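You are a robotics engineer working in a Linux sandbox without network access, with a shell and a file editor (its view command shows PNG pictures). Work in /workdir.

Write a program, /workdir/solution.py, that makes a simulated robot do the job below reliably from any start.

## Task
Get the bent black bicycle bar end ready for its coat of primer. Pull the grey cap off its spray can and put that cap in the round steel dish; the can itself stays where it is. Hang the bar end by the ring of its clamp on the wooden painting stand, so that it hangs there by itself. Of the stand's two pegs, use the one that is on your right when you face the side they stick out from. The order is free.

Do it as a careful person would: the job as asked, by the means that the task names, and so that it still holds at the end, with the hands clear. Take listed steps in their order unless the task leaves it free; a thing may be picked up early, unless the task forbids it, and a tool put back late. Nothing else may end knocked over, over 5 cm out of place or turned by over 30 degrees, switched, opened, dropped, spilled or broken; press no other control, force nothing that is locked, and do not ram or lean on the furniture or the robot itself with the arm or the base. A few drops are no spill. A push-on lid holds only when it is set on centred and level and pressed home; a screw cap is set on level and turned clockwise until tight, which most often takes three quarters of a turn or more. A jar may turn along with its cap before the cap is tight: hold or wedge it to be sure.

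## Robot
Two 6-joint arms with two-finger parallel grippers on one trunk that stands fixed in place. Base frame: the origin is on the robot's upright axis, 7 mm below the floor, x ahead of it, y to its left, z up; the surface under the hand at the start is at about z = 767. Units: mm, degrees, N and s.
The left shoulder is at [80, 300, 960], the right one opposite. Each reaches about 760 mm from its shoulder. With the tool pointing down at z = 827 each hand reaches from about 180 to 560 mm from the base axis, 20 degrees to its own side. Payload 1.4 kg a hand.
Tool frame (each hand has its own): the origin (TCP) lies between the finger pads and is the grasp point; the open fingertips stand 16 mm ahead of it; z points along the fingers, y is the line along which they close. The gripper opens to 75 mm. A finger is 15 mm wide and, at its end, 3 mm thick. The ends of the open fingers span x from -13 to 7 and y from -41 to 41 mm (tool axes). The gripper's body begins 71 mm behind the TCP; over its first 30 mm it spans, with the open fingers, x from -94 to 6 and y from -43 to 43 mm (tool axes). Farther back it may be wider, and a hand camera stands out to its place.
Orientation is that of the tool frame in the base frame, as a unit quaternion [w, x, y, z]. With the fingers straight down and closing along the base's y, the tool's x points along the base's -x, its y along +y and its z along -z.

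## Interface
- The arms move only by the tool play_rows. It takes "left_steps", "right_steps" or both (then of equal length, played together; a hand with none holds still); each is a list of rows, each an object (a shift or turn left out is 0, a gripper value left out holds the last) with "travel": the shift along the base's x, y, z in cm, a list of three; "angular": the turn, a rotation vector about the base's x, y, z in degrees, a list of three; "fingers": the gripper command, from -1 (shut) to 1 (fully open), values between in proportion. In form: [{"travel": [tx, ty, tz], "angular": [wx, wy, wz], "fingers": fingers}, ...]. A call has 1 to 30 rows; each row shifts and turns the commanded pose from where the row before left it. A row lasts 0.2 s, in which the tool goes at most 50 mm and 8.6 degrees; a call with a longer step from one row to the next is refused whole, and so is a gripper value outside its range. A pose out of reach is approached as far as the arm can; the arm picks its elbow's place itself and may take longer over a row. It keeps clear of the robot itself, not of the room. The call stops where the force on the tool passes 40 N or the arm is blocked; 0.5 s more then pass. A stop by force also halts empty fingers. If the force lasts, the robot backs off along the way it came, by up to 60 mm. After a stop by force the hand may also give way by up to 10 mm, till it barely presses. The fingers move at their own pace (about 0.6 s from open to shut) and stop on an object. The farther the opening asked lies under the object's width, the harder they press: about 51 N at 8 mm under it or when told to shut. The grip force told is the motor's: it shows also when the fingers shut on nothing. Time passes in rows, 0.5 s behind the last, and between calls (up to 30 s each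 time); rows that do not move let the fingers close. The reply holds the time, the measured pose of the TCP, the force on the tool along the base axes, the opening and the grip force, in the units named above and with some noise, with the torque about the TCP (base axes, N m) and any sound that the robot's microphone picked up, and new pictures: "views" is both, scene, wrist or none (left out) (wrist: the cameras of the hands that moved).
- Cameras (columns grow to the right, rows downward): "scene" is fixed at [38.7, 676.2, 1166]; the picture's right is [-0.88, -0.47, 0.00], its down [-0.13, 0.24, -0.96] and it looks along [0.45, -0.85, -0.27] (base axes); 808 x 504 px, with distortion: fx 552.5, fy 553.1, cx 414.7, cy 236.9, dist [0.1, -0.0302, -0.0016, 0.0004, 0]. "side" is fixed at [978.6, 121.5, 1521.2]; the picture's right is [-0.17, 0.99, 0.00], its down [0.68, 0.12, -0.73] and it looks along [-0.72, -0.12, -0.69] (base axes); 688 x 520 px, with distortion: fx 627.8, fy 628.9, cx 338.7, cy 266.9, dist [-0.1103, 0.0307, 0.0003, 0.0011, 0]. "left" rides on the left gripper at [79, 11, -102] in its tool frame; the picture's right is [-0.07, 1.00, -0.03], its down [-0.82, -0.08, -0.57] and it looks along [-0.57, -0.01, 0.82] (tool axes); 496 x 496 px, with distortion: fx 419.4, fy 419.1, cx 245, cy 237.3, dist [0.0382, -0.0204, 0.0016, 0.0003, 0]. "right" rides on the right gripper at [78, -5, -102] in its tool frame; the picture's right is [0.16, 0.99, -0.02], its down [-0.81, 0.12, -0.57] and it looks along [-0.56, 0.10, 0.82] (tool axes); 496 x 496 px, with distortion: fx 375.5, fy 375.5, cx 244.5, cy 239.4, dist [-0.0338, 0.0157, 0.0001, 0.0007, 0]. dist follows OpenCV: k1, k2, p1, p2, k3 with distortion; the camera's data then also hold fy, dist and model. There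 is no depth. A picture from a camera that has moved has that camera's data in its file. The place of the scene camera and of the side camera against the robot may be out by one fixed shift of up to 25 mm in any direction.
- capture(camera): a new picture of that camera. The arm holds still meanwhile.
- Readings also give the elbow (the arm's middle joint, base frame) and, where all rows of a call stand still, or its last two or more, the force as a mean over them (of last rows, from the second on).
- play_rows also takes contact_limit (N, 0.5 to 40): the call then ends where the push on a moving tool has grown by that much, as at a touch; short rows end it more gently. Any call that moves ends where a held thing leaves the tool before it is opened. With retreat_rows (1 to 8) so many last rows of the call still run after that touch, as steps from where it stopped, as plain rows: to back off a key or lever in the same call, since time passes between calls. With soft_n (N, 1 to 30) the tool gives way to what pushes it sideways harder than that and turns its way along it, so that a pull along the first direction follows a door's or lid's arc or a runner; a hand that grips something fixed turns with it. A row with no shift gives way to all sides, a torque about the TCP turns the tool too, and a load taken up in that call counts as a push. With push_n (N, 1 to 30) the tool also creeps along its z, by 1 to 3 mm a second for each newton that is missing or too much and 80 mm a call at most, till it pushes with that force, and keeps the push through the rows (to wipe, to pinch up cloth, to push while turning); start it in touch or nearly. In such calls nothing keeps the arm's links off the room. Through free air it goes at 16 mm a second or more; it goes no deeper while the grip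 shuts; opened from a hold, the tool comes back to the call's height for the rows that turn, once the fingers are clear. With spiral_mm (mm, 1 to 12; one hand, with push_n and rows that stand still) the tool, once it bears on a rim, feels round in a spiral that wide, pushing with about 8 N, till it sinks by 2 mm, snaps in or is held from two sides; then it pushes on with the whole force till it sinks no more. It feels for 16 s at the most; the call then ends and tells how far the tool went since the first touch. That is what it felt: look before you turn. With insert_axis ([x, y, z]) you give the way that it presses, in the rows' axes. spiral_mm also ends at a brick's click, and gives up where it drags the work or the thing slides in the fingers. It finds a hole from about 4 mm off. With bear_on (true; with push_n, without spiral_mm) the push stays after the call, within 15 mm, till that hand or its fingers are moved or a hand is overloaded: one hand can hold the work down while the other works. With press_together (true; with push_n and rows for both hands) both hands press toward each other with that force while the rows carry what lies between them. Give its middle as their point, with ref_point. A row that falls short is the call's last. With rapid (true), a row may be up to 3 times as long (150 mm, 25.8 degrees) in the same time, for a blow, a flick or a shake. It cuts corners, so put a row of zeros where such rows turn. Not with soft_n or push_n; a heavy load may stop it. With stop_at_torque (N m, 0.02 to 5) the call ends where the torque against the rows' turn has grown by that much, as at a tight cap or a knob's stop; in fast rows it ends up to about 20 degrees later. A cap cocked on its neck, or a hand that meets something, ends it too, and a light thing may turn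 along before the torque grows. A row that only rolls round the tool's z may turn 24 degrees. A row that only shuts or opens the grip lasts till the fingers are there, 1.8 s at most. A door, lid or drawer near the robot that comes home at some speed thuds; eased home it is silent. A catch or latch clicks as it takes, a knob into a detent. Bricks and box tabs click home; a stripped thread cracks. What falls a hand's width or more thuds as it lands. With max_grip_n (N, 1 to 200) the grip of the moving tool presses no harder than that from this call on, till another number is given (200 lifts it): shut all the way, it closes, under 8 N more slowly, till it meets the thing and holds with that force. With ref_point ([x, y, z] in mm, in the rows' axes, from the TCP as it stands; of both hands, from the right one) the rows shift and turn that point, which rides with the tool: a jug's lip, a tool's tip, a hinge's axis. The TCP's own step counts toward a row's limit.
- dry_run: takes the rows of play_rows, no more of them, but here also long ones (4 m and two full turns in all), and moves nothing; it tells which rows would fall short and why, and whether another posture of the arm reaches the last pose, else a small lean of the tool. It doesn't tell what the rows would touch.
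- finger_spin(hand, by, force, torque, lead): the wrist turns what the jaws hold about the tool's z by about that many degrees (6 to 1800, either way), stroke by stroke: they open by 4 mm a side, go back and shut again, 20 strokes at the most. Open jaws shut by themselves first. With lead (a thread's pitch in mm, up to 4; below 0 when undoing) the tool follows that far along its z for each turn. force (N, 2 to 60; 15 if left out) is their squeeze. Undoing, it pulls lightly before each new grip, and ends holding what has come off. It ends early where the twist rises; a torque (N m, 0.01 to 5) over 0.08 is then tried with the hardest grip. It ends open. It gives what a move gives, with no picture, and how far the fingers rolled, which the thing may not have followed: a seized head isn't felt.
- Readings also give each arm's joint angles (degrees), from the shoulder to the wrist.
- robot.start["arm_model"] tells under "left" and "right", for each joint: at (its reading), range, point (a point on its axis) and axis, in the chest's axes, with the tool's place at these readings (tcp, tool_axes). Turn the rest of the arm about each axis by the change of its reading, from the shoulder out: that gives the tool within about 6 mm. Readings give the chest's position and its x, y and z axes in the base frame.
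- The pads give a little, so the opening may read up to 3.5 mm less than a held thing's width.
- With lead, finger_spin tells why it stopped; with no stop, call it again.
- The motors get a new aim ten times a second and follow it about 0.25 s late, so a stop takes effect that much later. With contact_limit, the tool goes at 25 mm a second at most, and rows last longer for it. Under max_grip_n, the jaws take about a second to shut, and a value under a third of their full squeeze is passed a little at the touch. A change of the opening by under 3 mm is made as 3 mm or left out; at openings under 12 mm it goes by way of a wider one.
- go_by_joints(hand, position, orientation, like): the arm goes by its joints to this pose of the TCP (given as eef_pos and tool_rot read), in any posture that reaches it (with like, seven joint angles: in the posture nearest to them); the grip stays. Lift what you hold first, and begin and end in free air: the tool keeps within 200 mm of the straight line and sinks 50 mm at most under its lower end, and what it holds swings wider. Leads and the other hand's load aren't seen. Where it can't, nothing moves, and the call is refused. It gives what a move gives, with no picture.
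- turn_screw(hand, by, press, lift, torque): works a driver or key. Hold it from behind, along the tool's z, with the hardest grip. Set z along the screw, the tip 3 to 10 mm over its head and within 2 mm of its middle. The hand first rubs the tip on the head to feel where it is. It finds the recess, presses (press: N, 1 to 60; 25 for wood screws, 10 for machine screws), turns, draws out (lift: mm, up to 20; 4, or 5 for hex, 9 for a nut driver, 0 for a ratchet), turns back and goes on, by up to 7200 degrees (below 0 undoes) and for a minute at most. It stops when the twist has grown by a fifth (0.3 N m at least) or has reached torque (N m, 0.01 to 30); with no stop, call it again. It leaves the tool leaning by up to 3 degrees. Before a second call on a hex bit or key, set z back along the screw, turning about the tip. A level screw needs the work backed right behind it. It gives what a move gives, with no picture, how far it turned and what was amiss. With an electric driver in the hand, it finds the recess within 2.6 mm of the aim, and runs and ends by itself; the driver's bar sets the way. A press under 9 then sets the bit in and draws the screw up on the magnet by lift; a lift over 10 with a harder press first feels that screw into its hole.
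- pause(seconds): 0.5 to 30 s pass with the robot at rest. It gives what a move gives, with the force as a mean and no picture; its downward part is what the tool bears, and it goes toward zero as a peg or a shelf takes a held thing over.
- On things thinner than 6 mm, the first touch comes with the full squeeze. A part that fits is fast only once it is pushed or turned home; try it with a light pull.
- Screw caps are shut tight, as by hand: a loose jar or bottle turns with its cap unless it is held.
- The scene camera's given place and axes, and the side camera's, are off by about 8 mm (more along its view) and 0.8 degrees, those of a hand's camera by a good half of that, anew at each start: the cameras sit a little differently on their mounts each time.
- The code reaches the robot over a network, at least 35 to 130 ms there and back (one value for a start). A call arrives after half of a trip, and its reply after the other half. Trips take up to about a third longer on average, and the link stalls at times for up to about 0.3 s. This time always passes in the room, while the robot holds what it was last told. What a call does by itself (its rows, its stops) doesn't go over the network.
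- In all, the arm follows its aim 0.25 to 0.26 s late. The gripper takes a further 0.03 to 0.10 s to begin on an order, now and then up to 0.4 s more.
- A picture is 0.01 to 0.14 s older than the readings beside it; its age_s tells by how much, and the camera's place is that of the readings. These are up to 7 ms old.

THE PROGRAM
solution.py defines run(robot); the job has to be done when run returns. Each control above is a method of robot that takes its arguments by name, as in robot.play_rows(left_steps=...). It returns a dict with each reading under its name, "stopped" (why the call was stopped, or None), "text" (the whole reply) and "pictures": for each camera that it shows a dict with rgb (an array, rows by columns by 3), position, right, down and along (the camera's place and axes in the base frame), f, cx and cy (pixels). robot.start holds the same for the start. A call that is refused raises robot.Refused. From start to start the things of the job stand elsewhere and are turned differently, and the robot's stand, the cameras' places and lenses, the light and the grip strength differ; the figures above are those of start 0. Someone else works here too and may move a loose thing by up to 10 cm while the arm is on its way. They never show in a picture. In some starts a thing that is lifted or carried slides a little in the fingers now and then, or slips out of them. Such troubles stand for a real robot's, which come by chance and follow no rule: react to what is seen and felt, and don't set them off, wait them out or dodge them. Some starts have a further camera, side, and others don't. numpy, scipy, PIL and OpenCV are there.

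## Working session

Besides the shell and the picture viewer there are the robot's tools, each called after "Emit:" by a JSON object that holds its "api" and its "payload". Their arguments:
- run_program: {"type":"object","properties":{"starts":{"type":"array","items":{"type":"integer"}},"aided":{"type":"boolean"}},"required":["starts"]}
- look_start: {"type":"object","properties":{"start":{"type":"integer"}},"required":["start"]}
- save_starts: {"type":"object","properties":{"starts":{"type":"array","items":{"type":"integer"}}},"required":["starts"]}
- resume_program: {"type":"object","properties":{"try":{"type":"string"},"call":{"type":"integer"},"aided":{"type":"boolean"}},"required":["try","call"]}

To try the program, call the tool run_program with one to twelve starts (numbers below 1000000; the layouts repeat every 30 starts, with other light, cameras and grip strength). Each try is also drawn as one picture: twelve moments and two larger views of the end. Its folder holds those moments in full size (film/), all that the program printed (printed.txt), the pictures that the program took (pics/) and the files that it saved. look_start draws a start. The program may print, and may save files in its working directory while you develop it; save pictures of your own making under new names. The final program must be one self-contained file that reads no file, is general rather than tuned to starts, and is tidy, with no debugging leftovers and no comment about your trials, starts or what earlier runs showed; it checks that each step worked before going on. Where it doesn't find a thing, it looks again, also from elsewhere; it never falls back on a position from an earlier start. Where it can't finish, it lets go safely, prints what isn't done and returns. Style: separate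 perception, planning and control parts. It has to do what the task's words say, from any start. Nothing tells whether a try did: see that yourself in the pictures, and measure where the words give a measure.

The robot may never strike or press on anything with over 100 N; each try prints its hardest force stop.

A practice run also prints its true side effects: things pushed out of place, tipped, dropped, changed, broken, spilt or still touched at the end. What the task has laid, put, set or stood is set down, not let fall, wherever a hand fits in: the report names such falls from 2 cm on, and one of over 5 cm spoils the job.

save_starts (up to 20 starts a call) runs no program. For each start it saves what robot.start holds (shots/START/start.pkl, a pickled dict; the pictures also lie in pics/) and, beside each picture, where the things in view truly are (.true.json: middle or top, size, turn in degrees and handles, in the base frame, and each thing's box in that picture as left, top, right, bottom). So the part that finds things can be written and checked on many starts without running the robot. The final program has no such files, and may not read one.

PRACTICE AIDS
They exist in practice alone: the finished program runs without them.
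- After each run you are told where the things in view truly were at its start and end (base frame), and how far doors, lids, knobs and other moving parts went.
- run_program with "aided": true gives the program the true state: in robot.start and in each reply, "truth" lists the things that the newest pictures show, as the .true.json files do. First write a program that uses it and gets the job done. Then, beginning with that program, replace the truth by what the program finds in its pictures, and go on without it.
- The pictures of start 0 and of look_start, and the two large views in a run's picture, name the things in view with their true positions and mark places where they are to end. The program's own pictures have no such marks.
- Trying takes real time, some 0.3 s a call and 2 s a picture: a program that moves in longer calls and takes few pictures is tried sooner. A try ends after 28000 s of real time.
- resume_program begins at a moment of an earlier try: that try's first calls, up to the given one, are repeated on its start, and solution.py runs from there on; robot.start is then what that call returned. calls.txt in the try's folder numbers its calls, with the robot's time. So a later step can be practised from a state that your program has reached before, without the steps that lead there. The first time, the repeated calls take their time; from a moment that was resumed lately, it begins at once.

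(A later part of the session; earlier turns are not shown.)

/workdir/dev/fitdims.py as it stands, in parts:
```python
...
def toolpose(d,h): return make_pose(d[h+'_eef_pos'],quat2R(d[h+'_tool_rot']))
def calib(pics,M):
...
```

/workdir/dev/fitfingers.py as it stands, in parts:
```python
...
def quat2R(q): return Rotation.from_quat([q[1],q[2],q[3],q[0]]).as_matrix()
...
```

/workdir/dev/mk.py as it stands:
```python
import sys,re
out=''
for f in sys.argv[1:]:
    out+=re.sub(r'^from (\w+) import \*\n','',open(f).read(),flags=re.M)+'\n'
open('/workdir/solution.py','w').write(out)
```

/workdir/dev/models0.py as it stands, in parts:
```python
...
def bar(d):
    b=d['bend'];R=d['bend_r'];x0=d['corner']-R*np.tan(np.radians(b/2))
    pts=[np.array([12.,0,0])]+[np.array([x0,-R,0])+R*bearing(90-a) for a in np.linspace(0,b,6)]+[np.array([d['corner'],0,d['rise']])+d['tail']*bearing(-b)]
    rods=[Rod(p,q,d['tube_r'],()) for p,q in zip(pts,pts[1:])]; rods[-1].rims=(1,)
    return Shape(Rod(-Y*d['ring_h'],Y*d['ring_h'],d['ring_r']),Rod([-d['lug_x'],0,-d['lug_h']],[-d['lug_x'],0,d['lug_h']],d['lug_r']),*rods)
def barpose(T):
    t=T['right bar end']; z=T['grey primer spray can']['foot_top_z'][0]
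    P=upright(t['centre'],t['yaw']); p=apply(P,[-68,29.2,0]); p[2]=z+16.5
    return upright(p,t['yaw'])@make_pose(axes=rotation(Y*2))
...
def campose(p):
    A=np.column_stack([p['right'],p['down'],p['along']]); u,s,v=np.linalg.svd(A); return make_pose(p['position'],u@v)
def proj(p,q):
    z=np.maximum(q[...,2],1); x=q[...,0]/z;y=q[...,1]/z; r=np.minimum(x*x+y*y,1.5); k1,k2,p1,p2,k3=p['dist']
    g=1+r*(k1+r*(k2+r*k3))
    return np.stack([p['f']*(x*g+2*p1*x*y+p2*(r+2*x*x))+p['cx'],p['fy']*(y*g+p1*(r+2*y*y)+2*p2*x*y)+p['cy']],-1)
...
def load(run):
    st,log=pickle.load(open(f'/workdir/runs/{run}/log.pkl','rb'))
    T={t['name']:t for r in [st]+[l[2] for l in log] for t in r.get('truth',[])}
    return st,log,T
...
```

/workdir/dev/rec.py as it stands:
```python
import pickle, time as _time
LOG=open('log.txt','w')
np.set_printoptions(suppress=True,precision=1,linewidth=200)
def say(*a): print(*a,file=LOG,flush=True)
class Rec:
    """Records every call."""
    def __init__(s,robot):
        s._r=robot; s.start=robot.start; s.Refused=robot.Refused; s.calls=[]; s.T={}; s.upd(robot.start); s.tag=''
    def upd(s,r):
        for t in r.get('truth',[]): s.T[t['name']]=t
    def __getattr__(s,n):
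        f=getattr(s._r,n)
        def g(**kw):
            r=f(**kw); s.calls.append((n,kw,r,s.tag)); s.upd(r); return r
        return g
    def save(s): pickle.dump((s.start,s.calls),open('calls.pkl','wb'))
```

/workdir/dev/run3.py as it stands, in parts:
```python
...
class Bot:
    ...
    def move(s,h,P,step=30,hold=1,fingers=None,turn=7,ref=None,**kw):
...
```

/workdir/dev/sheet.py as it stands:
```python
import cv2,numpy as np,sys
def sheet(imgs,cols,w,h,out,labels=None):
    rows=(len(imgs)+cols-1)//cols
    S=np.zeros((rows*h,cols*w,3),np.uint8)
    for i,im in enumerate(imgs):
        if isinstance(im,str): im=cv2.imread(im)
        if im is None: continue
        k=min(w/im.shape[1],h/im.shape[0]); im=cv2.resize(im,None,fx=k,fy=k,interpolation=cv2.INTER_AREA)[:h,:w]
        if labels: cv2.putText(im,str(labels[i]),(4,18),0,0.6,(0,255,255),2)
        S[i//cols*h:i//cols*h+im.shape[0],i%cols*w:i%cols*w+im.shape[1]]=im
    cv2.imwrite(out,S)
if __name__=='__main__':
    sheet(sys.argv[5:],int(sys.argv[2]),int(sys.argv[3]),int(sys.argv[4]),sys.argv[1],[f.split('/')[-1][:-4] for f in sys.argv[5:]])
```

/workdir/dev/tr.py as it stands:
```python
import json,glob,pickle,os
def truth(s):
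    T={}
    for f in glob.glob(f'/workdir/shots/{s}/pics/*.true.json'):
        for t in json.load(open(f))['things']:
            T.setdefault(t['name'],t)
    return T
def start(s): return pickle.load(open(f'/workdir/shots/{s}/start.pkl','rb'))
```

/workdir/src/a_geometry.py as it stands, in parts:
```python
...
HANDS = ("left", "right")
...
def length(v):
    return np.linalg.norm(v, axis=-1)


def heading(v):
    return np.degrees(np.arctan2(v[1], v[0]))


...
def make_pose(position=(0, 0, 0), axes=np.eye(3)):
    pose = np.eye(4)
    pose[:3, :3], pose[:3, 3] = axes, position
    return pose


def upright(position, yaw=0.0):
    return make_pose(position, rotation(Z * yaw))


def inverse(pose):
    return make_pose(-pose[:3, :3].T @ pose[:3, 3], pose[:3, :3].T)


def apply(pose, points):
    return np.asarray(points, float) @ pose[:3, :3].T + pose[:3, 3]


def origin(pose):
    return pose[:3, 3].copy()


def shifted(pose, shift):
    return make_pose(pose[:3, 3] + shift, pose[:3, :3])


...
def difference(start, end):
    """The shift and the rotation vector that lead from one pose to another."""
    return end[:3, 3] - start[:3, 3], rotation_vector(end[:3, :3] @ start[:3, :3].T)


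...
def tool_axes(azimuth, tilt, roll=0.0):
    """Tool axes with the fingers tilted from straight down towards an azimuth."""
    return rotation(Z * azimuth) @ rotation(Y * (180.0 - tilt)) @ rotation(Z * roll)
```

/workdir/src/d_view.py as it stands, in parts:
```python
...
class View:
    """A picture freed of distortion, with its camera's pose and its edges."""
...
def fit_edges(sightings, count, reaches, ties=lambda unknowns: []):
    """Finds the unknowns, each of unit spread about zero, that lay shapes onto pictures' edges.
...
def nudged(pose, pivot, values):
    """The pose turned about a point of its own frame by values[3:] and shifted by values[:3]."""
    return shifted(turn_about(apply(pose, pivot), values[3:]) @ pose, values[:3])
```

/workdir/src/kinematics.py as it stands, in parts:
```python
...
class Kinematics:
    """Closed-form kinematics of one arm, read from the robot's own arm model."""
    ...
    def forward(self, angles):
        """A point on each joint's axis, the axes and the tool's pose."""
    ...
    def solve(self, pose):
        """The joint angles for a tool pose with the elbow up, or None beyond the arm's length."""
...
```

```bash
cd /workdir/dev && cat > t6.py <<'EOF'
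from fitfingers import *
from kinematics import *
np.set_printoptions(suppress=True,precision=1,linewidth=200)
run=sys.argv[1]; KP=np.array([80,80,80,10,10,10])
st,calls=pickle.load(open(f'../runs/{run}/calls.pkl','rb')); hist=pickle.load(open(f'../runs/{run}/hist.pkl','rb'))
for h in sys.argv[2:]:
    K=Kinematics(st['arm_model'][h],np.array(st['chest position']))
    for cmd,r,hh in hist:
        if hh!=h: continue
        P=make_pose(r[h+'_eef_pos'],quat2R(r[h+'_tool_rot'])); q=K.solve(P); qc=K.solve(cmd[h])
        pts,ax,_=K.forward(q); J=np.hstack([np.cross(ax,origin(P)-pts)/1000,ax])
        tq=-J@np.r_[r[h+'_force'],r[h+'_moment']]; l=np.degrees(tq/KP)
        print(r['time_s'],'lead',qc-q,'felt',l,'cmd off',*difference(cmd[h],K.forward(q+l)[2]))
EOF
python3 t6.py 006_start0 right
```

```text
3.6 lead [ 0.1 -0.6 -0.8  0.6  0.1  0.1] felt [ 0.1 -0.3 -0.3 -0.4 -0.2 -0.1] cmd off [ 2.8  0.7 -3.1] [ 0.2 -0.3  0.3]
21.5 lead [ 0.2  0.1  1.  -0.5 -0.1 -0.3] felt [ 0.2 -0.2 -0.6 -5.3 -0.4 -0. ] cmd off [13.9 15.8 21.7] [ 5.  -4.3 -0.1]
22.3 lead [ 0.1 -0.2  1.3 -0.5 -0.3 -0.3] felt [ 0.   0.9  1.1  7.1 -0.2 -0.2] cmd off [-19.3 -22.2 -19.3] [-6.2  5.7 -0.3]
23.1 lead [ 0.  -0.3  1.  -0.4 -0.6 -0.4] felt [ 0.4  1.1  1.6 11.5 -1.1  0.1] cmd off [-37.6 -32.5 -30.9] [-9.8 10.   0.2]
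23.9 lead [-0.  -0.6  0.8 -0.4 -0.4 -0.3] felt [ 0.2 -0.4 -0.4 -2.3 -0.5  0.1] cmd off [5.6 9.2 8.8] [ 2.3 -1.8 -0.1]
25.4 lead [-0.  -1.4  1.1 -0.7 -0.3 -0.2] felt [ 0.   0.9  1.6 11.6 -0.1 -0.2] cmd off [-35.4 -37.7 -38. ] [-11.1  10.4  -0.1]
26.1 lead [ 0.1 -1.4  1.4 -1.1  0.  -0. ] felt [ 0.3  1.3  2.4 17.5 -0.8  0.1] cmd off [-57.6 -54.  -48.6] [-15.7  15.8   0.6]
26.9 lead [ 0.1 -1.2  0.8 -0.6  0.4  0.1] felt [ 0.1  0.7  1.5 11.2 -0.3 -0. ] cmd off [-35.3 -34.6 -36.5] [-10.1  10.2   0.4]
28.4 lead [ 0.1 -0.9  1.2 -0.3  0.3  0.1] felt [ 0.   0.8  1.5 10.   0.1 -0.3] cmd off [-28.9 -30.7 -31.9] [-9.   8.4  0.4]
29.2 lead [ 0.2 -0.4  0.8  0.8  0.6 -0.1] felt [-0.1 -0.8 -1.5 -9.9  0.2  0.1] cmd off [32.3 32.  43.3] [10.  -9.  -0.1]
30.1 lead [ 0.   0.3  0.3  1.7  0.5 -0.2] felt [ 0.3  0.7  0.8  4.1 -0.3  0.1] cmd off [-11.3  -4.7 -10.4] [-1.8  2.9  0.5]
31.8 lead [ 0.   0.9  1.3  3.2  0.5 -0.5] felt [ 0.6  2.5  2.8 12.9 -0.8 -0.4] cmd off [-38.7 -27.6 -34.6] [-8.6  9.5  1.1]
32.6 lead [ 0.   2.3  1.2  5.6  0.4 -1. ] felt [ 0.1  1.  -0.2 -5.7  0.5 -1.2] cmd off [32.8 35.5 41. ] [ 9.9 -9.6  0.3]
33.4 lead [-0.1  3.2  1.8  6.9  0.4 -1.4] felt [-0.1  2.4  1.5  2.4  1.2 -1.3] cmd off [15.  13.2 15. ] [ 3.6 -4.3 -0.4]
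35.9 lead [ 0.1  2.7  2.4  6.5  0.4 -1.2] felt [-0.   2.3  1.4  2.6  0.2 -1. ] cmd off [13.5 14.6 13.8] [ 4.  -3.4 -0.2]
37.0 lead [ 0.1  2.3  1.9  6.9  0.4 -1.2] felt [-0.3  1.7  1.   1.4  1.  -1.1] cmd off [21.6 15.7 19. ] [ 4.8 -5.2 -0.7]
38.1 lead [ 0.1  2.   1.2  7.6  0.5 -1.1] felt [ 0.   0.6  0.  -2.5 -0.1 -1. ] cmd off [29.9 32.9 36. ] [ 9.5 -8.3  0.2]
39.2 lead [ 0.1  1.6  0.8  7.6  0.3 -1.1] felt [-0.   0.7  0.  -2.8  0.7 -1.5] cmd off [32.  30.6 29.2] [ 8.4 -8.7 -0. ]
40.3 lead [ 0.1  1.   1.   6.9  0.2 -1.1] felt [ 0.2 -0.5 -0.9 -5.8  0.4 -1.4] cmd off [38.  41.4 47.6] [ 11.6 -11.3   0.2]
41.9 lead [ 0.   0.5  1.   6.7 -0.  -1.1] felt [ 0.1  0.1  0.2  1.4  0.6 -1.1] cmd off [17.7 17.  15.4] [ 4.4 -4.8 -0.2]
43.0 lead [ 0.   0.4  0.1  6.7 -0.2 -1.1] felt [-0.2 -1.2 -1.2 -5.3  1.3 -1.3] cmd off [40.1 32.4 42.7] [  9.9 -11.3  -1. ]
44.0 lead [ 0.1  0.2 -0.5  6.7 -0.2 -1.1] felt [-0.  -1.1 -1.  -4.2  0.8 -1.6] cmd off [33.3 29.5 32.5] [ 8.5 -9.5 -0.2]
45.2 lead [ 0.1 -0.2 -0.8  6.2 -0.2 -1.1] felt [ 0.3 -2.3 -2.1 -9.  -0.1 -1.1] cmd off [41.1 45.8 55.1] [ 13.5 -12.9   0.1]
46.3 lead [ 0.1 -0.4 -1.4  6.2 -0.4 -1.1] felt [ 0.1 -2.6 -2.1 -7.8  0.4 -1.2] cmd off [40.2 38.4 48.1] [ 11.8 -12.1  -0.4]
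47.4 lead [ 0.1 -0.9 -1.6  6.1 -0.4 -1. ] felt [ 0.2 -2.8 -2.2 -7.5 -0.7 -0.9] cmd off [35.5 39.7 44.4] [ 11.9 -10.8   0.1]
48.4 lead [ 0.2 -0.3 -0.8  3.3 -0.3 -0.5] felt [ 0.5 -0.4  0.   2.4 -1.3 -0.1] cmd off [-3.5  5.1 -3.1] [0.8 0.7 0.4]
49.5 lead [ 0.1  0.5 -1.1  1.8 -0.4 -0.5] felt [-0.  -0.5 -0.7 -4.7  0.2 -0.5] cmd off [19.2 16.1 16.2] [ 4.8 -5.4 -0.4]
```

```bash
cd /workdir && sed -n '1,/^def run/p' dev/run3.py | head -n -1 > dev/bot3.py && cat > dev/run4.py <<'EOF'
def run(robot):
    robot=Rec(robot); b=Bot(robot)
    for h in HANDS: b.move(h,make_pose(origin(b.cmd[h])*[1,1,0]+[0,0,1010],tool_axes(0,15)))
    for h,P in(('left',make_pose([380,250,1040],tool_axes(-10,25))),('left',make_pose([480,200,1080],tool_axes(-15,85))),('right',make_pose([580,-300,1040],tool_axes(0,45)))):
        b.move(h,P); q=b.K[h].solve(P)
        for d in (2,3,3.3,3.5,3.2,2.9,2.6,2.3,2,1,0):
            b.move(h,b.K[h].forward(q+d*np.array([1,1,-1,1,1,1]))[2],step=3,hold=1)
        b.move(h,b.cmd[h],hold=15)
    # what becomes of the command after a stop
    h='right'; z0=robot.T['grey primer spray can']['foot_top_z'][0]; c=robot.T['steel parts dish']['centre']
    P=make_pose([c[0],c[1],z0+130],tool_axes(heading(np.array(c)-b.K[h].base),10)); b.move(h,P,fingers=-.3); b.move(h,shifted(P,-Z*90))
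    b.move(h,shifted(P,-Z*170),step=5,contact_limit=10); say(b.last['text'])
    b.move(h,b.cmd[h]); b.move(h,shifted(b.cmd[h],Z*50))
    robot.save(); pickle.dump(b.hist,open('hist.pkl','wb'))
EOF
python3 dev/mk.py src/a_geometry.py src/kinematics.py dev/rec.py dev/bot3.py dev/run4.py
```

```text
(no output)
```

Emit:
{"api": "run_program", "payload": {"starts": [0,4], "aided": true}}

```text
start 0: the program ran to its end; ended at 68 s after 46 calls; force stops 0; side effects: none; picture: runs/007_start0/film.png
truly, at the start (base frame, mm): grey primer spray can middle [437.0, 99.0, 854.0], turned -104.0 degrees; grey primer can cap middle [437.0, 99.0, 946.0], turned -104.0 degrees; steel parts dish middle [421.0, -174.0, 787.0], turned 9.0 degrees; right bar end middle [453.0, 267.0, 781.0], turned -173.0 degrees; right dowel top [634.0, -23.0, 1027.0], turned -157.0 degrees; gloss blue spray can middle [529.0, 408.0, 854.0], turned -37.0 degrees; bar of polishing compound middle [448.0, -438.0, 779.0], turned -87.0 degrees; pinch bolt middle [546.0, 249.0, 787.0], turned -173.0 degrees; gloss blue can cap middle [529.0, 408.0, 946.0], turned -37.0 degrees; polishing mop middle [548.0, -245.0, 790.0], turned -62.0 degrees; hex key middle [358.0, -503.0, 769.0], turned -62.0 degrees; gloss red spray can middle [518.0, 528.0, 854.0], turned -95.0 degrees; gloss red can cap middle [518.0, 528.0, 946.0], turned -95.0 degrees; sanding block middle [421.0, -600.0, 782.0], turned -130.0 degrees; blue rag middle [726.0, 295.0, 768.0], its own corners [[639.0, 355.0, 768.0], [666.0, 208.0, 768.0], [813.0, 235.0, 768.0], [786.0, 381.0, 768.0]], 100% lying open; painting stand middle [699.0, 4.0, 912.0], turned -157.0 degrees
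truly, at the end (base frame, mm): grey primer spray can middle [437.0, 99.0, 854.0], turned -104.0 degrees; grey primer can cap middle [437.0, 99.0, 946.0], turned -104.0 degrees; steel parts dish middle [421.0, -174.0, 787.0], turned 9.0 degrees; right bar end middle [453.0, 267.0, 781.0], turned -173.0 degrees; right dowel top [634.0, -23.0, 1027.0], turned -157.0 degrees; polishing mop middle [548.0, -245.0, 790.0], turned -62.0 degrees; gloss blue can cap middle [529.0, 408.0, 946.0], turned -37.0 degrees; bar of polishing compound middle [448.0, -438.0, 779.0], turned -87.0 degrees; pinch bolt middle [546.0, 249.0, 787.0], turned -173.0 degrees; gloss blue spray can middle [529.0, 408.0, 854.0], turned -37.0 degrees; painting stand middle [699.0, 4.0, 912.0], turned -157.0 degrees; gloss red can cap middle [518.0, 528.0, 946.0], turned -95.0 degrees; hex key middle [358.0, -503.0, 769.0], turned -62.0 degrees; gloss red spray can middle [518.0, 528.0, 854.0], turned -95.0 degrees; blue rag middle [726.0, 295.0, 768.0], its own corners [[639.0, 355.0, 768.0], [666.0, 208.0, 768.0], [813.0, 235.0, 768.0], [786.0, 381.0, 768.0]], 100% lying open; sanding block middle [421.0, -600.0, 782.0], turned -130.0 degrees
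truly, parts that move: drill table slides from 0 (shut) to 200 (open) mm: -0 at the start, -0 to -0 on the way, -0 at the end

start 4: the program ran to its end; ended at 66 s after 46 calls; force stops 0; side effects: none; picture: runs/007_start4/film.png
truly, at the start (base frame, mm): grey primer spray can middle [478.0, -42.0, 843.0], turned 70.0 degrees; grey primer can cap middle [478.0, -42.0, 934.0], turned 70.0 degrees; steel parts dish middle [394.0, -269.0, 775.0], turned 5.0 degrees; right bar end middle [498.0, 260.0, 770.0], turned 173.0 degrees; right dowel top [638.0, -47.0, 1016.0], turned -165.0 degrees; bar of polishing compound middle [389.0, -435.0, 768.0], turned -94.0 degrees; polishing mop middle [541.0, -255.0, 778.0], turned -33.0 degrees; gloss blue spray can middle [583.0, 381.0, 843.0], turned -108.0 degrees; gloss blue can cap middle [583.0, 381.0, 934.0], turned -108.0 degrees; hex key middle [305.0, -428.0, 758.0], turned -80.0 degrees; pinch bolt middle [584.0, 220.0, 776.0], turned 173.0 degrees; gloss red spray can middle [585.0, 503.0, 843.0], turned -38.0 degrees; gloss red can cap middle [585.0, 503.0, 934.0], turned -38.0 degrees; sanding block middle [367.0, -620.0, 770.0], turned -129.0 degrees; blue rag middle [765.0, 259.0, 756.0], its own corners [[687.0, 330.0, 756.0], [693.0, 181.0, 756.0], [842.0, 188.0, 756.0], [836.0, 336.0, 756.0]], 100% lying open; painting stand middle [706.0, -28.0, 900.0], turned -165.0 degrees
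truly, at the end (base frame, mm): grey primer spray can middle [478.0, -42.0, 843.0], turned 70.0 degrees; grey primer can cap middle [478.0, -42.0, 934.0], turned 70.0 degrees; steel parts dish middle [394.0, -269.0, 775.0], turned 5.0 degrees; right bar end middle [498.0, 260.0, 770.0], turned 173.0 degrees; right dowel top [638.0, -47.0, 1016.0], turned -165.0 degrees; polishing mop middle [541.0, -255.0, 778.0], turned -33.0 degrees; bar of polishing compound middle [389.0, -435.0, 768.0], turned -94.0 degrees; hex key middle [305.0, -428.0, 758.0], turned -80.0 degrees; gloss blue can cap middle [583.0, 381.0, 934.0], turned -108.0 degrees; pinch bolt middle [584.0, 220.0, 776.0], turned 173.0 degrees; gloss blue spray can middle [583.0, 381.0, 843.0], turned -108.0 degrees; gloss red can cap middle [585.0, 503.0, 934.0], turned -38.0 degrees; sanding block middle [367.0, -620.0, 770.0], turned -129.0 degrees; painting stand middle [706.0, -28.0, 900.0], turned -165.0 degrees; gloss red spray can middle [585.0, 503.0, 843.0], turned -38.0 degrees; blue rag middle [765.0, 259.0, 756.0], its own corners [[687.0, 330.0, 756.0], [693.0, 181.0, 756.0], [842.0, 188.0, 756.0], [836.0, 336.0, 756.0]], 100% lying open
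truly, parts that move: table vice screw turns from -634 (shut) to 2336 (open) degrees: 0 at the start, 0 to 0 on the way, 0 at the end; table vice jaw slides from -7 (shut) to 26 (open) mm: 0 at the start, 0 to 0 on the way, 0 at the end; drill table slides from 0 (shut) to 200 (open) mm: -0 at the start, -0 to -0 on the way, -0 at the end
```

```bash
cd /workdir/dev && cat > t6.py <<'EOF'
from fitfingers import *
from kinematics import *
np.set_printoptions(suppress=True,precision=1,linewidth=200,formatter={'float':lambda x:'%4.1f'%x})
cols=[]
for run in sys.argv[1:]:
    st,calls=pickle.load(open(f'../runs/{run}/calls.pkl','rb')); hist=pickle.load(open(f'../runs/{run}/hist.pkl','rb'))
    K={h:Kinematics(st['arm_model'][h],np.array(st['chest position'])) for h in HANDS}; c=[]
    for cmd,r,h in hist:
        P=make_pose(r[h+'_eef_pos'],quat2R(r[h+'_tool_rot'])); q=K[h].solve(P); qc=K[h].solve(cmd[h])
        c.append(h[0]+str(qc-np.array(r[h+'_joint angles'])[K[h].JOINTS]))
    cols.append(c)
for l in zip(*cols): print(*l)
EOF
python3 t6.py 007_start0 007_start4; tail -26 ../runs/007_start0/log.txt | grep -v left | cut -c1-250
```

```text
l[-0.2 -0.6 -0.7  0.4 -0.1  0.1] l[-0.0 -0.2 -0.4  0.2 -0.2 -0.0]
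r[ 0.1 -0.7 -0.5  0.4  0.0 -0.0] r[-0.1 -0.7 -0.4  0.2 -0.2 -0.2]
l[ 0.3 -0.8  0.4 -0.3  0.1 -0.1] l[ 0.3 -0.6  0.5 -0.5 -0.0 -0.3]
l[ 0.1  0.5 -0.8  0.7  0.2  0.3] l[ 0.4  0.5 -0.4  0.4  0.5  0.4]
l[ 0.2  0.7 -0.9  0.8  0.5  0.3] l[ 0.1  0.5 -0.6  0.4  0.1  0.5]
l[ 0.3  0.3 -0.6  0.4  0.5  0.6] l[ 0.1  0.6 -0.6  0.5  0.2  0.4]
l[ 0.2  0.5 -0.8  0.5  0.3  0.4] l[ 0.3  0.5 -0.5  0.5  0.3  0.3]
l[-0.0  0.2 -0.5  0.2  0.1  0.2] l[-0.0  0.2 -0.3  0.2 -0.0 -0.0]
l[-0.2 -0.1 -0.2 -0.1 -0.2 -0.1] l[-0.1 -0.1 -0.0 -0.1 -0.3 -0.3]
l[-0.3 -0.4  0.1 -0.4 -0.2 -0.4] l[-0.2 -0.3  0.3 -0.3 -0.3 -0.2]
l[-0.3 -0.7  0.4 -0.3 -0.5 -0.6] l[-0.2 -0.6  0.6 -0.6 -0.5 -0.2]
l[-0.4 -0.7  0.5 -0.4 -0.6 -0.3] l[-0.3 -0.7  0.6 -0.4 -0.6 -0.5]
l[-0.3 -0.9  0.5 -0.3 -0.4 -0.1] l[-0.1 -0.7  0.6 -0.5 -0.3 -0.3]
l[-0.3 -0.6  0.4 -0.3 -0.5 -0.3] l[-0.3 -0.7  0.5 -0.4 -0.6 -0.3]
l[-0.3 -0.6  0.3 -0.3 -0.5 -0.3] l[-0.3 -0.7  0.5 -0.4 -0.6 -0.3]
l[ 0.1  0.3  0.7 -0.7 -0.3  0.1] l[-0.2  0.2  0.6 -0.7 -0.6  0.2]
l[ 0.3  0.4 -0.9  0.8  0.4  0.8] l[ 0.2  0.2 -0.8  1.0  0.3  0.6]
l[ 0.2  0.3 -0.7  0.5  0.2  0.5] l[ 0.2  0.2 -0.7  1.0  0.3  0.4]
l[ 0.3  0.2 -0.5  0.4  0.4  0.7] l[ 0.0  0.2 -0.5  0.6 -0.3  0.5]
l[ 0.2  0.3 -0.3  0.1  0.1  0.3] l[ 0.2  0.2 -0.4  0.5  0.0  0.1]
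l[ 0.0 -0.0 -0.0 -0.2 -0.2  0.1] l[ 0.0 -0.1 -0.1  0.2 -0.3 -0.1]
l[-0.2 -0.3  0.3 -0.5 -0.5 -0.1] l[-0.3 -0.4  0.2  0.0 -0.6 -0.2]
l[-0.1 -0.6  0.3 -0.0 -0.1 -0.2] l[-0.2 -0.7  0.3  0.0 -0.2 -0.3]
l[-0.1 -0.8  0.6 -0.3 -0.2 -0.5] l[-0.2 -0.7  0.4  0.1 -0.2 -0.2]
l[-0.3 -0.6  0.5 -0.3 -0.5 -0.4] l[-0.2 -0.7  0.6 -0.2 -0.4 -0.5]
l[-0.2 -0.6  0.4 -0.2 -0.2 -0.1] l[-0.2 -0.7  0.6 -0.3 -0.4 -0.4]
l[ 0.0 -0.7  0.6 -0.7  0.1 -0.0] l[-0.3 -0.6  0.5 -0.3 -0.3 -0.4]
l[ 0.0 -0.7  0.6 -0.7  0.1 -0.0] l[-0.2 -0.6  0.5 -0.3 -0.3 -0.4]
r[ 0.1  0.4 -0.4 -0.5  0.1  0.2] r[ 0.1  0.4 -0.4 -0.4 -0.0  0.1]
r[ 0.2  0.9 -0.9  0.4  0.2  0.4] r[ 0.2  0.2  0.1  0.1  0.2  0.0]
r[ 0.3  0.7 -0.8  0.4  0.5  0.2] r[ 0.3  0.1  0.1 -0.0  0.4  0.4]
r[ 0.3  1.0 -1.1  0.8  0.5  0.3] r[ 0.3  0.4 -0.2  0.3  0.5  0.5]
r[ 0.1  0.7 -0.7  0.4  0.0  0.3] r[ 0.3  0.3  0.0 -0.0  0.3  0.3]
r[ 0.0  0.4 -0.4  0.1  0.2  0.0] r[ 0.1  0.0  0.3 -0.1  0.1  0.0]
r[-0.2  0.1 -0.1 -0.2 -0.1 -0.2] r[-0.1 -0.3  0.6 -0.4 -0.2 -0.3]
r[-0.3 -0.2  0.4 -0.6 -0.4 -0.5] r[-0.2 -0.6  0.9 -0.7 -0.1 -0.2]
r[-0.2 -0.4  0.3 -0.2 -0.1 -0.5] r[-0.2 -0.7  0.3 -0.0 -0.3 -0.4]
r[-0.2 -0.7  0.2  0.0 -0.2 -0.3] r[-0.1 -1.0  0.5 -0.2 -0.2 -0.2]
r[-0.3 -1.3  0.6 -0.6 -0.4 -0.4] r[-0.2 -1.3  0.7 -0.6 -0.2 -0.4]
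r[-0.3 -1.2  0.6 -0.5 -0.5 -0.2] r[-0.1 -0.8  0.1 -0.0  0.0 -0.2]
r[-0.3 -1.2  0.6 -0.5 -0.5 -0.2] r[-0.1 -0.8  0.1 -0.0  0.0 -0.2]
r[ 0.2  0.7  0.1  0.4 -0.2  0.2] r[ 0.2 -0.3  0.6 -0.3 -0.0  0.0]
r[ 0.1  0.8  0.2 -0.2 -0.1  0.1] r[ 0.2  0.7  0.3 -0.4 -0.0 -0.1]
r[ 0.2  9.7  2.4 -12.1 -0.2  0.1] r[ 0.1 11.4  2.2 -13.4 -0.1 -0.1]
r[ 0.1  9.7  2.4 -12.1 -0.2  0.1] r[ 0.1 11.4  2.2 -13.4 -0.0 -0.1]
r[ 0.2  6.8  5.0 -12.7 -0.1  0.1] r[ 0.2  8.9  4.5 -14.1 -0.0 -0.1]
r [ 421. -174.  897.] err [ 3.1 -0.4  5.1] [ 0.2 -1.1  0.1] F [0.7, 0.2, 1.6] w 26.2 0.0  []
r [ 421. -174.  807.] err [2.8 0.  5.6] [ 0.2 -0.8 -0.1] F [0.3, 0.0, 2.9] w 26.2 0.0  []
r [ 421. -174.  727.] err [-0.6 -1.7 69.8] [-0.2  0.1 -0.1] F [-1.3, -1.5, 3.0] w 26.2 0.3 stopped in row 8 (right hand): the force on the tool changed by as much as was asked; the commanded pose now lies on the row's line, as far along as the tool g
time_s: 65.5
right_eef_pos: [420.4, -175.7, 796.8]
right_tool_rot: [0.085, -0.166, 0.982, 0.013]
right_force: [-1.3, -1.5, 3.0]
right_moment: [-0.02, 0.08, -0.04]
right_gripper_width: 26.2
right_gripper_force: 0.3
right_joint angles: [19.1, 34.7, 0.0, 101.6, 33.7, 90.2, -0.1]
right_elbow: [221.1, -243.9, 1176.9]
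right joints allow a turn about the tool's z of: [120.0, -120.0]
chest position: [-0.0, -0.1, 959.9]
chest axes: [[1.0, 0.0, 0.0], [0.0, 1.0, 0.0], [0.0, 0.0, 1.0]]
stopped in row 8 (right hand): the force on the tool changed by as much as was asked; the commanded pose now lies on the row's line, as far along as the tool got
r [ 421. -174.  727.] err [-0.8 -1.3 70. ] [-0.2  0.1 -0.1] F [-1.2, -0.7, 0.3] w 26.2 0.1  []
r [ 421. -174.  777.] err [-2.7 -2.8 63.1] [-0.3  0.8 -0.1] F [-2.1, -0.1, -2.7] w 26.2 0.1  []
```

```bash
cd /workdir/dev
python3 - <<'EOF'
from models0 import *
st,calls=pickle.load(open('../runs/006_start0/calls.pkl','rb'))
caps=[(i,c[1]['camera'],c[2]['pictures'][c[1]['camera']]['rgb'][...,::-1]) for i,c in enumerate(calls) if c[0]=='capture']
print([(i,c) for i,c,_ in caps])
ims=[np.ascontiguousarray(caps[k][2][::-1,::-1]) for k in (2,3,4,5,6,7)]
ims+= [cv2.resize(caps[9][2][150:400,250:560],None,fx=2,fy=2), np.ascontiguousarray(caps[8][2][::-1,::-1])]
ims[2]=np.ascontiguousarray(caps[-2][2][::-1,::-1])
sheet(ims,4,496,496,'s1.jpg')
EOF
```

```text
[(3, 'left'), (4, 'left'), (8, 'left'), (12, 'left'), (14, 'side'), (19, 'right'), (23, 'right'), (27, 'right'), (31, 'right'), (33, 'side'), (34, 'scene'), (36, 'side'), (38, 'side'), (40, 'side'), (42, 'side'), (44, 'side'), (46, 'side'), (48, 'side'), (50, 'side'), (52, 'side'), (54, 'side'), (56, 'side'), (58, 'side'), (59, 'right'), (60, 'left'), (61, 'scene')]
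```

View /workdir/dev/s1.jpg

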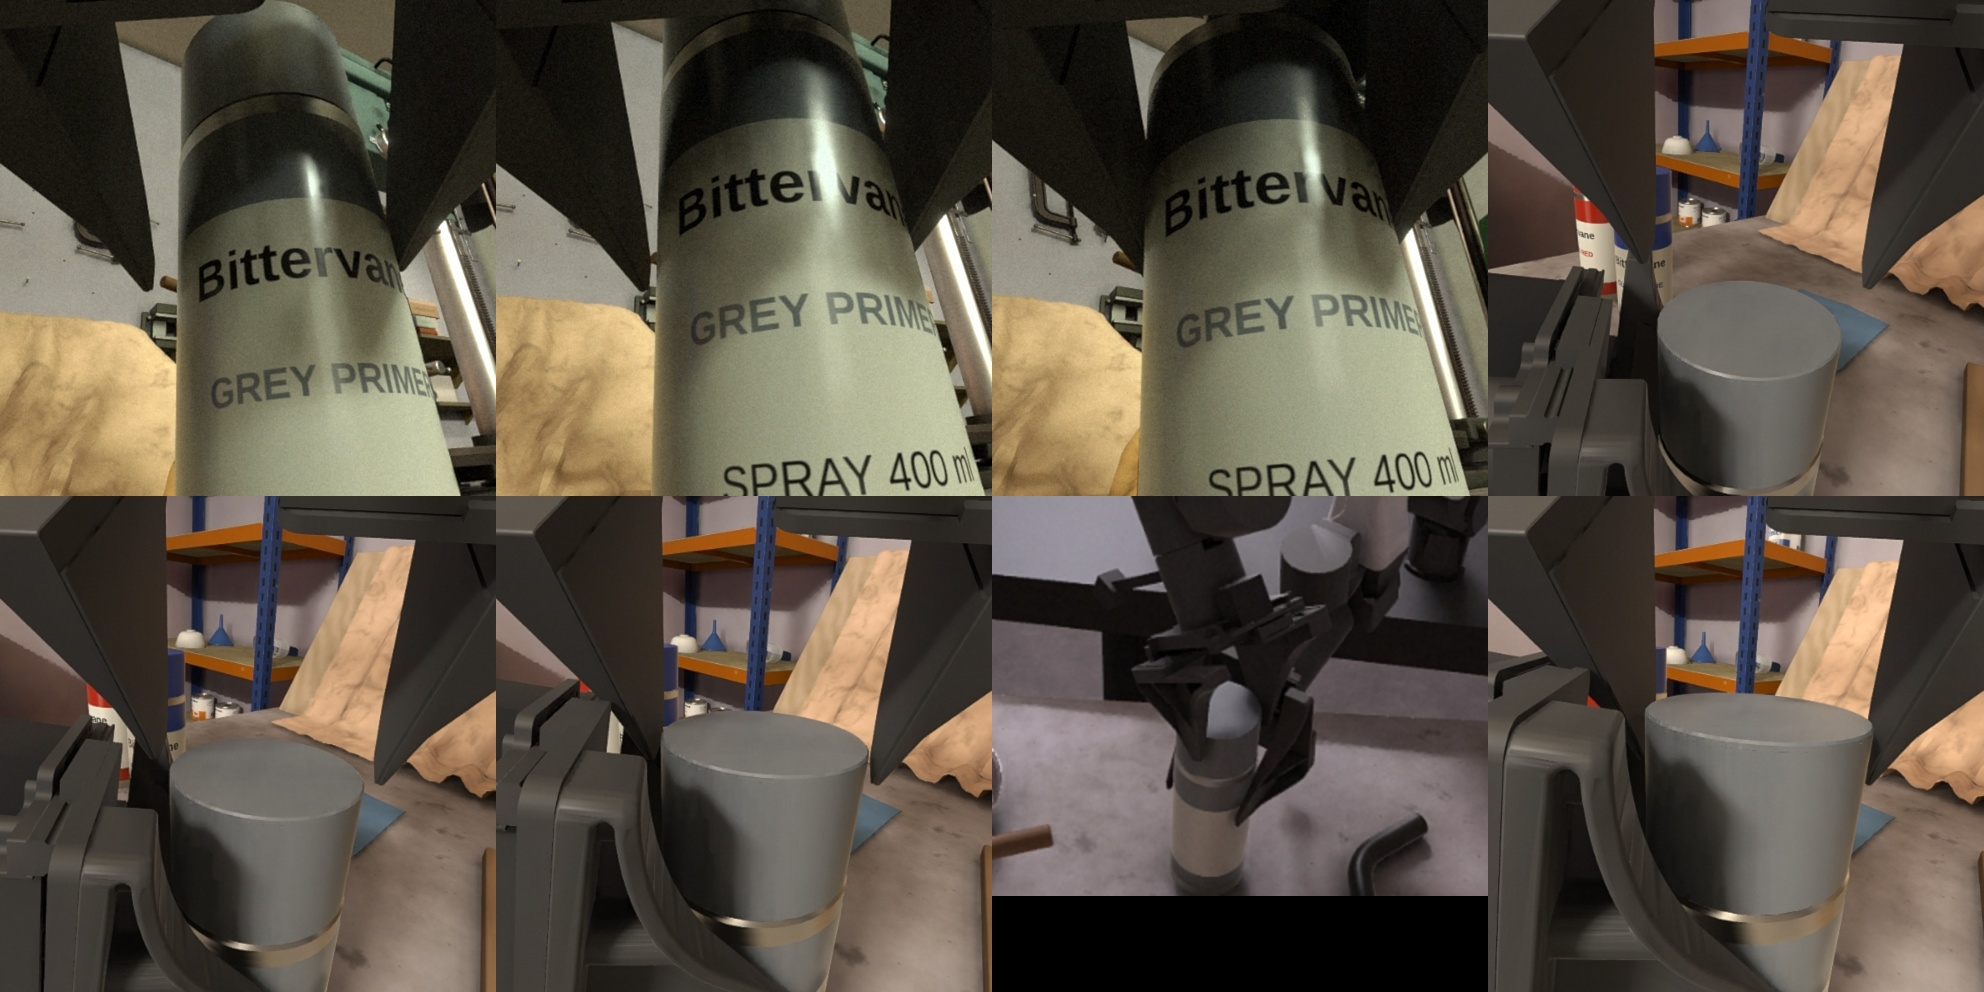

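```bash
cd /workdir/dev && cat > t7.py <<'EOF'
from fitdims import *
from kinematics import *
st,calls=pickle.load(open('../runs/006_start0/calls.pkl','rb'))
def rd(i):
    while 'left_eef_pos' not in calls[i][2]: i-=1
    return calls[i][2]
M=calib([calls[i][2]['pictures']['right'] for i in(19,23,27)],inverse(toolpose(st,'right'))@campose(st['pictures']['right']))
inner=np.array([[6.5,0,16],[-4,0,15.5],[-16,0,1.8],[-43,0,-38],[-62,0,-50],[-88,0,-55],[-88,0,-72],[8,0,-72],[10,0,-50]])
outer=np.array([[6.5,2.1,16],[-4,3,15.5],[-16,6,1.8],[-43,17,-38],[-62,20,-50],[-88,20,-55],[-88,20,-72],[10,20,-72],[13,18.6,-55]])
def draw(i,cam,crop=None,k=1.4):
    p=calls[i][2]['pictures'][cam]; r=rd(i)
    C=toolpose(r,cam)@M if cam=='right' else campose(p)
    v=View(p,C); P=upright([438,100,767]); sg=np.array([3,3,3,1.5,1.5,1.5])*(1 if cam=='right' else .4)
    f=lambda x:[(v,can(dict(D,l0=30,l1=118.4)),nudged(np.eye(4),v.eye,x*sg)@P)]
    C=inverse(nudged(np.eye(4),v.eye,sg*fit_edges(f,6,(16,12,8,5,3) if cam=='right' else (8,5,3))))@C
    im=cv2.resize((255*(p['rgb'][...,::-1]/255)**.6).astype(np.uint8),None,fx=k,fy=k,interpolation=cv2.INTER_CUBIC)
    for h in HANDS:
        if h==cam: continue
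        w=r[h+'_gripper_width']
        for s in(1,-1):
            for Q,col in((inner,(0,255,0)),(outer,(0,0,255))):
                u=proj(p,apply(inverse(C)@toolpose(r,h),(Q+Y*w/2)*[1,s,1]))*k
                cv2.polylines(im,[u.astype(np.int32)],True,col,1)
    if crop: im=im[int(crop[1]*k):int(crop[3]*k),int(crop[0]*k):int(crop[2]*k)]
    return im[::-1,::-1].copy() if cam=='right' else im
sheet([draw(19,'right'),draw(27,'right'),draw(59,'right'),draw(14,'side',(320,190,520,390),4),draw(33,'side',(300,170,500,370),4),draw(61,'scene',(280,60,600,380),3)],3,640,640,'s1.jpg')
EOF
python3 t7.py
```

```text
(no output)
```

View /workdir/dev/s1.jpg

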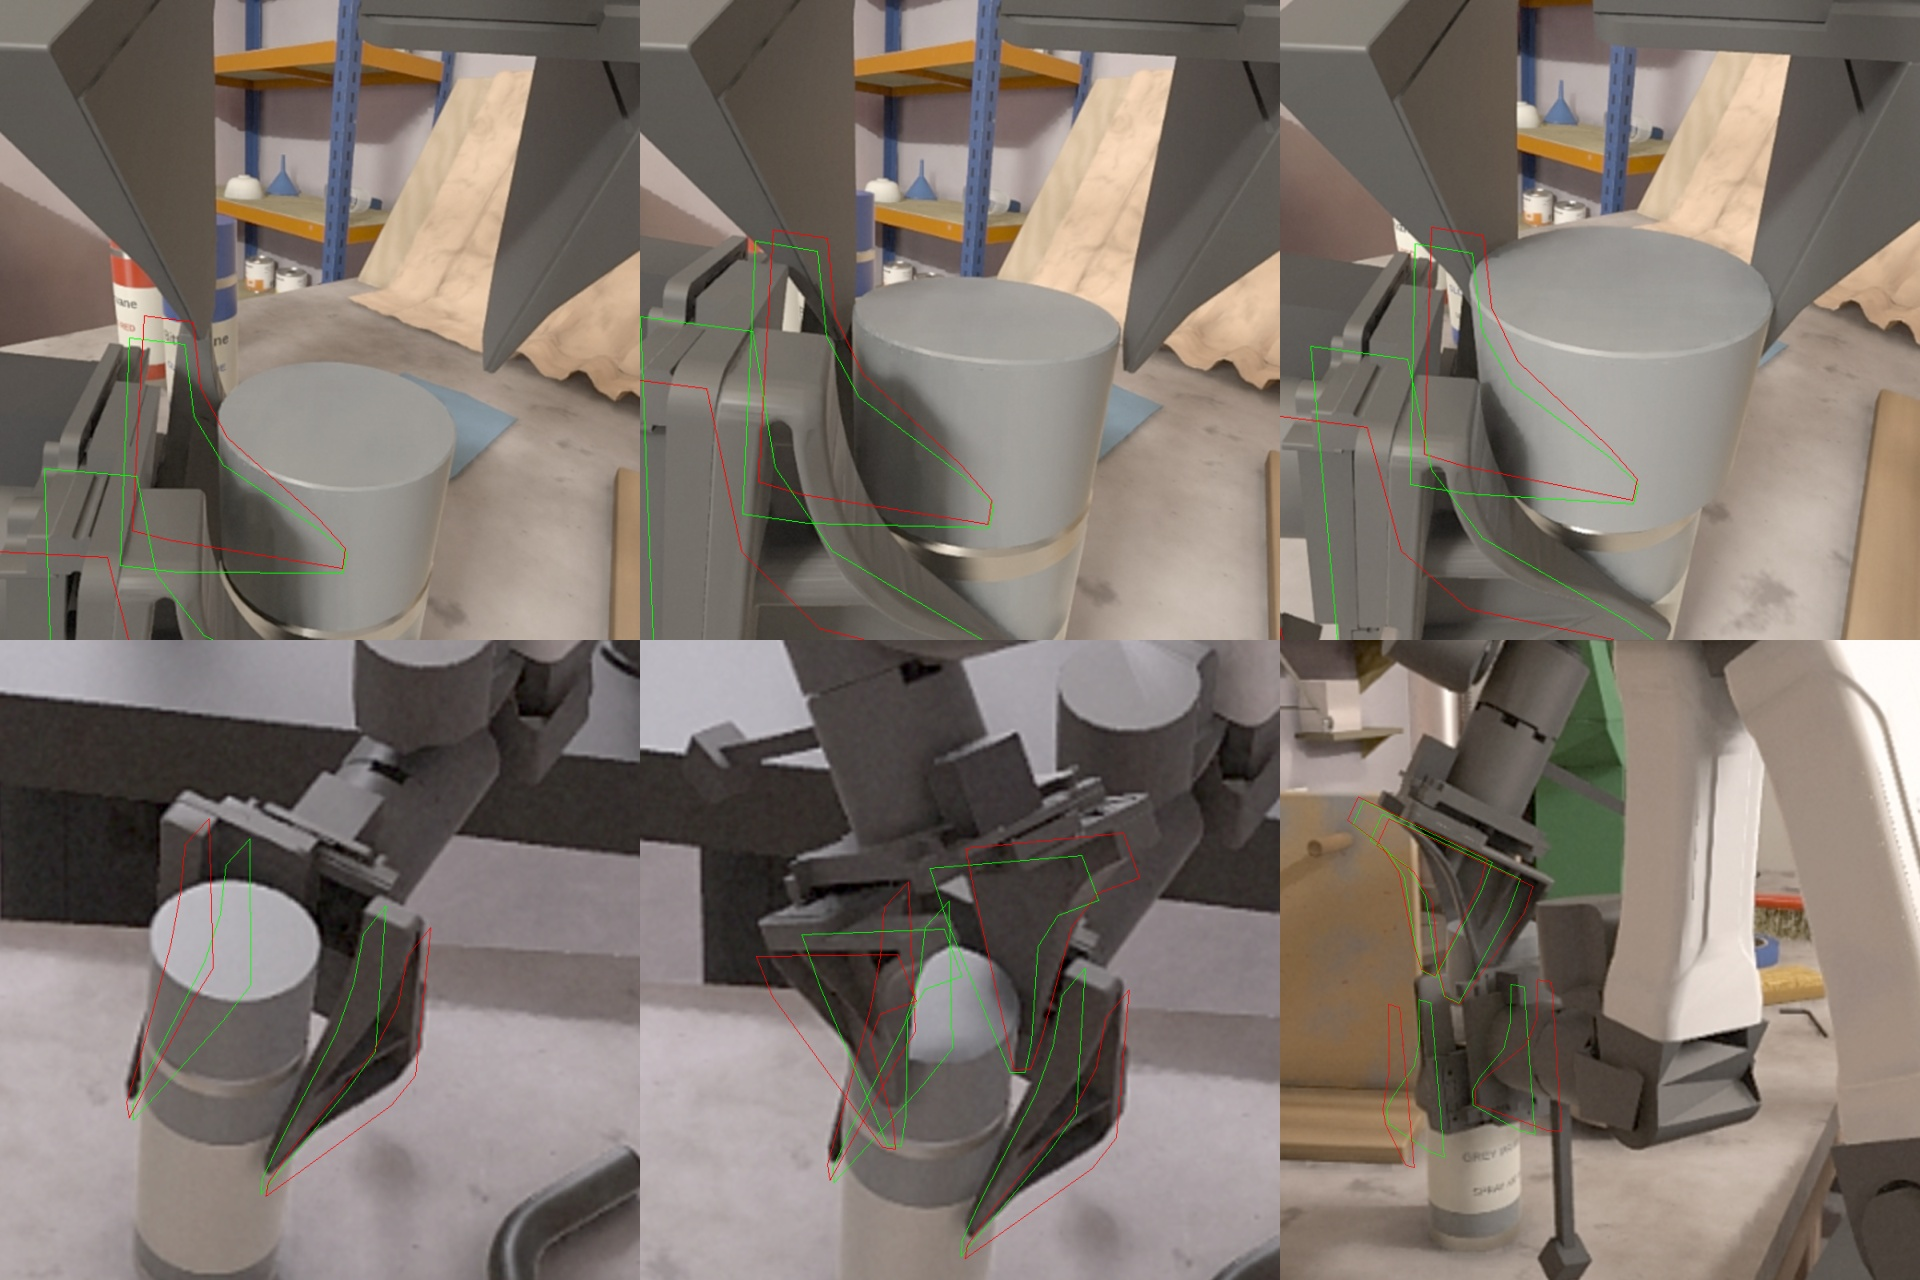

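```bash
cd /workdir/dev && python3 - <<'EOF'
from models0 import *
ims=[]
for s in list(range(30)):
    T=truth(s); im=np.full((300,380,3),255,np.uint8)
    px=lambda p:(int(190-(p[1]-30)*.28),int(290-p[0]*.3))
    for y in(300,-300): cv2.circle(im,px((60,y)),12,(0,0,0),1)
    for n,t in T.items():
        if 'centre' not in t or 'size' not in t or 'cap' in n or 'bolt' in n: continue
        c=t['centre']
        if 'bar end' in n:
            for sol in bar(D).solids: cv2.circle(im,px(apply(barpose(T),origin(sol.pose))),3,(0,0,0),-1)
            cv2.polylines(im,[np.array([px(apply(barpose(T),q)) for q in([0,0,0],[111,0,0],[155,-63,0])])],False,(0,0,0),5)
        elif 'spray' in n or 'dish' in n or 'mop' in n:
            cv2.circle(im,px(c),int(t['size'][0]*.145),(255,0,0) if 'blue' in n else (0,0,255) if 'red' in n else (0,200,200) if 'mop' in n else (120,120,120),1 if 'dish' in n else -1)
        else:
            P=upright(c,t['yaw']); a,b=t['size'][0]/2,t['size'][1]/2
            cv2.polylines(im,[np.array([px(apply(P,q)) for q in([a,b,0],[-a,b,0],[-a,-b,0],[a,-b,0])])],True,(0,120,0),1)
            if 'stand' in n:
                cv2.line(im,px(apply(P,[130,54,0])),px(apply(P,[-130,54,0])),(0,100,200),4); cv2.line(im,px(apply(P,[70,54,0])),px(apply(P,[70,-40,0])),(0,100,200),3)
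    cv2.rectangle(im,(0,0),(379,299),(0,0,0)); cv2.putText(im,str(s),(5,290),0,.7,(0,0,0),2); ims.append(im)
sheet(ims,6,300,237,'s1.jpg')
for s in range(10):
    a,b=truth(s),truth(s+30); print(s,{n[:12]:int(length(np.subtract(a[n]['centre'],b[n]['centre'])[:2])) for n in a if n in b and 'centre' in a[n] and 'cap' not in n and length(np.subtract(a[n]['centre'],b[n]['centre'])[:2])>2})
print(sorted(int(min(length(np.subtract(T['grey primer spray can']['centre'],T[n]['centre'])[:2]) for n in T if 'polish' in n or 'sanding' in n)) for T in map(truth,range(40)) if 'polishing mop' in T))
EOF
```

```text
0 {}
1 {}
2 {}
3 {}
4 {}
5 {}
6 {}
7 {}
8 {}
9 {}
[222, 222, 241, 243, 245, 277, 277, 287, 300, 300, 305, 305, 311, 314, 318, 321, 339, 340, 345, 348, 361, 361, 361, 361, 365, 379, 388, 391, 391, 410, 458, 464, 464, 468, 468, 515, 515]
```

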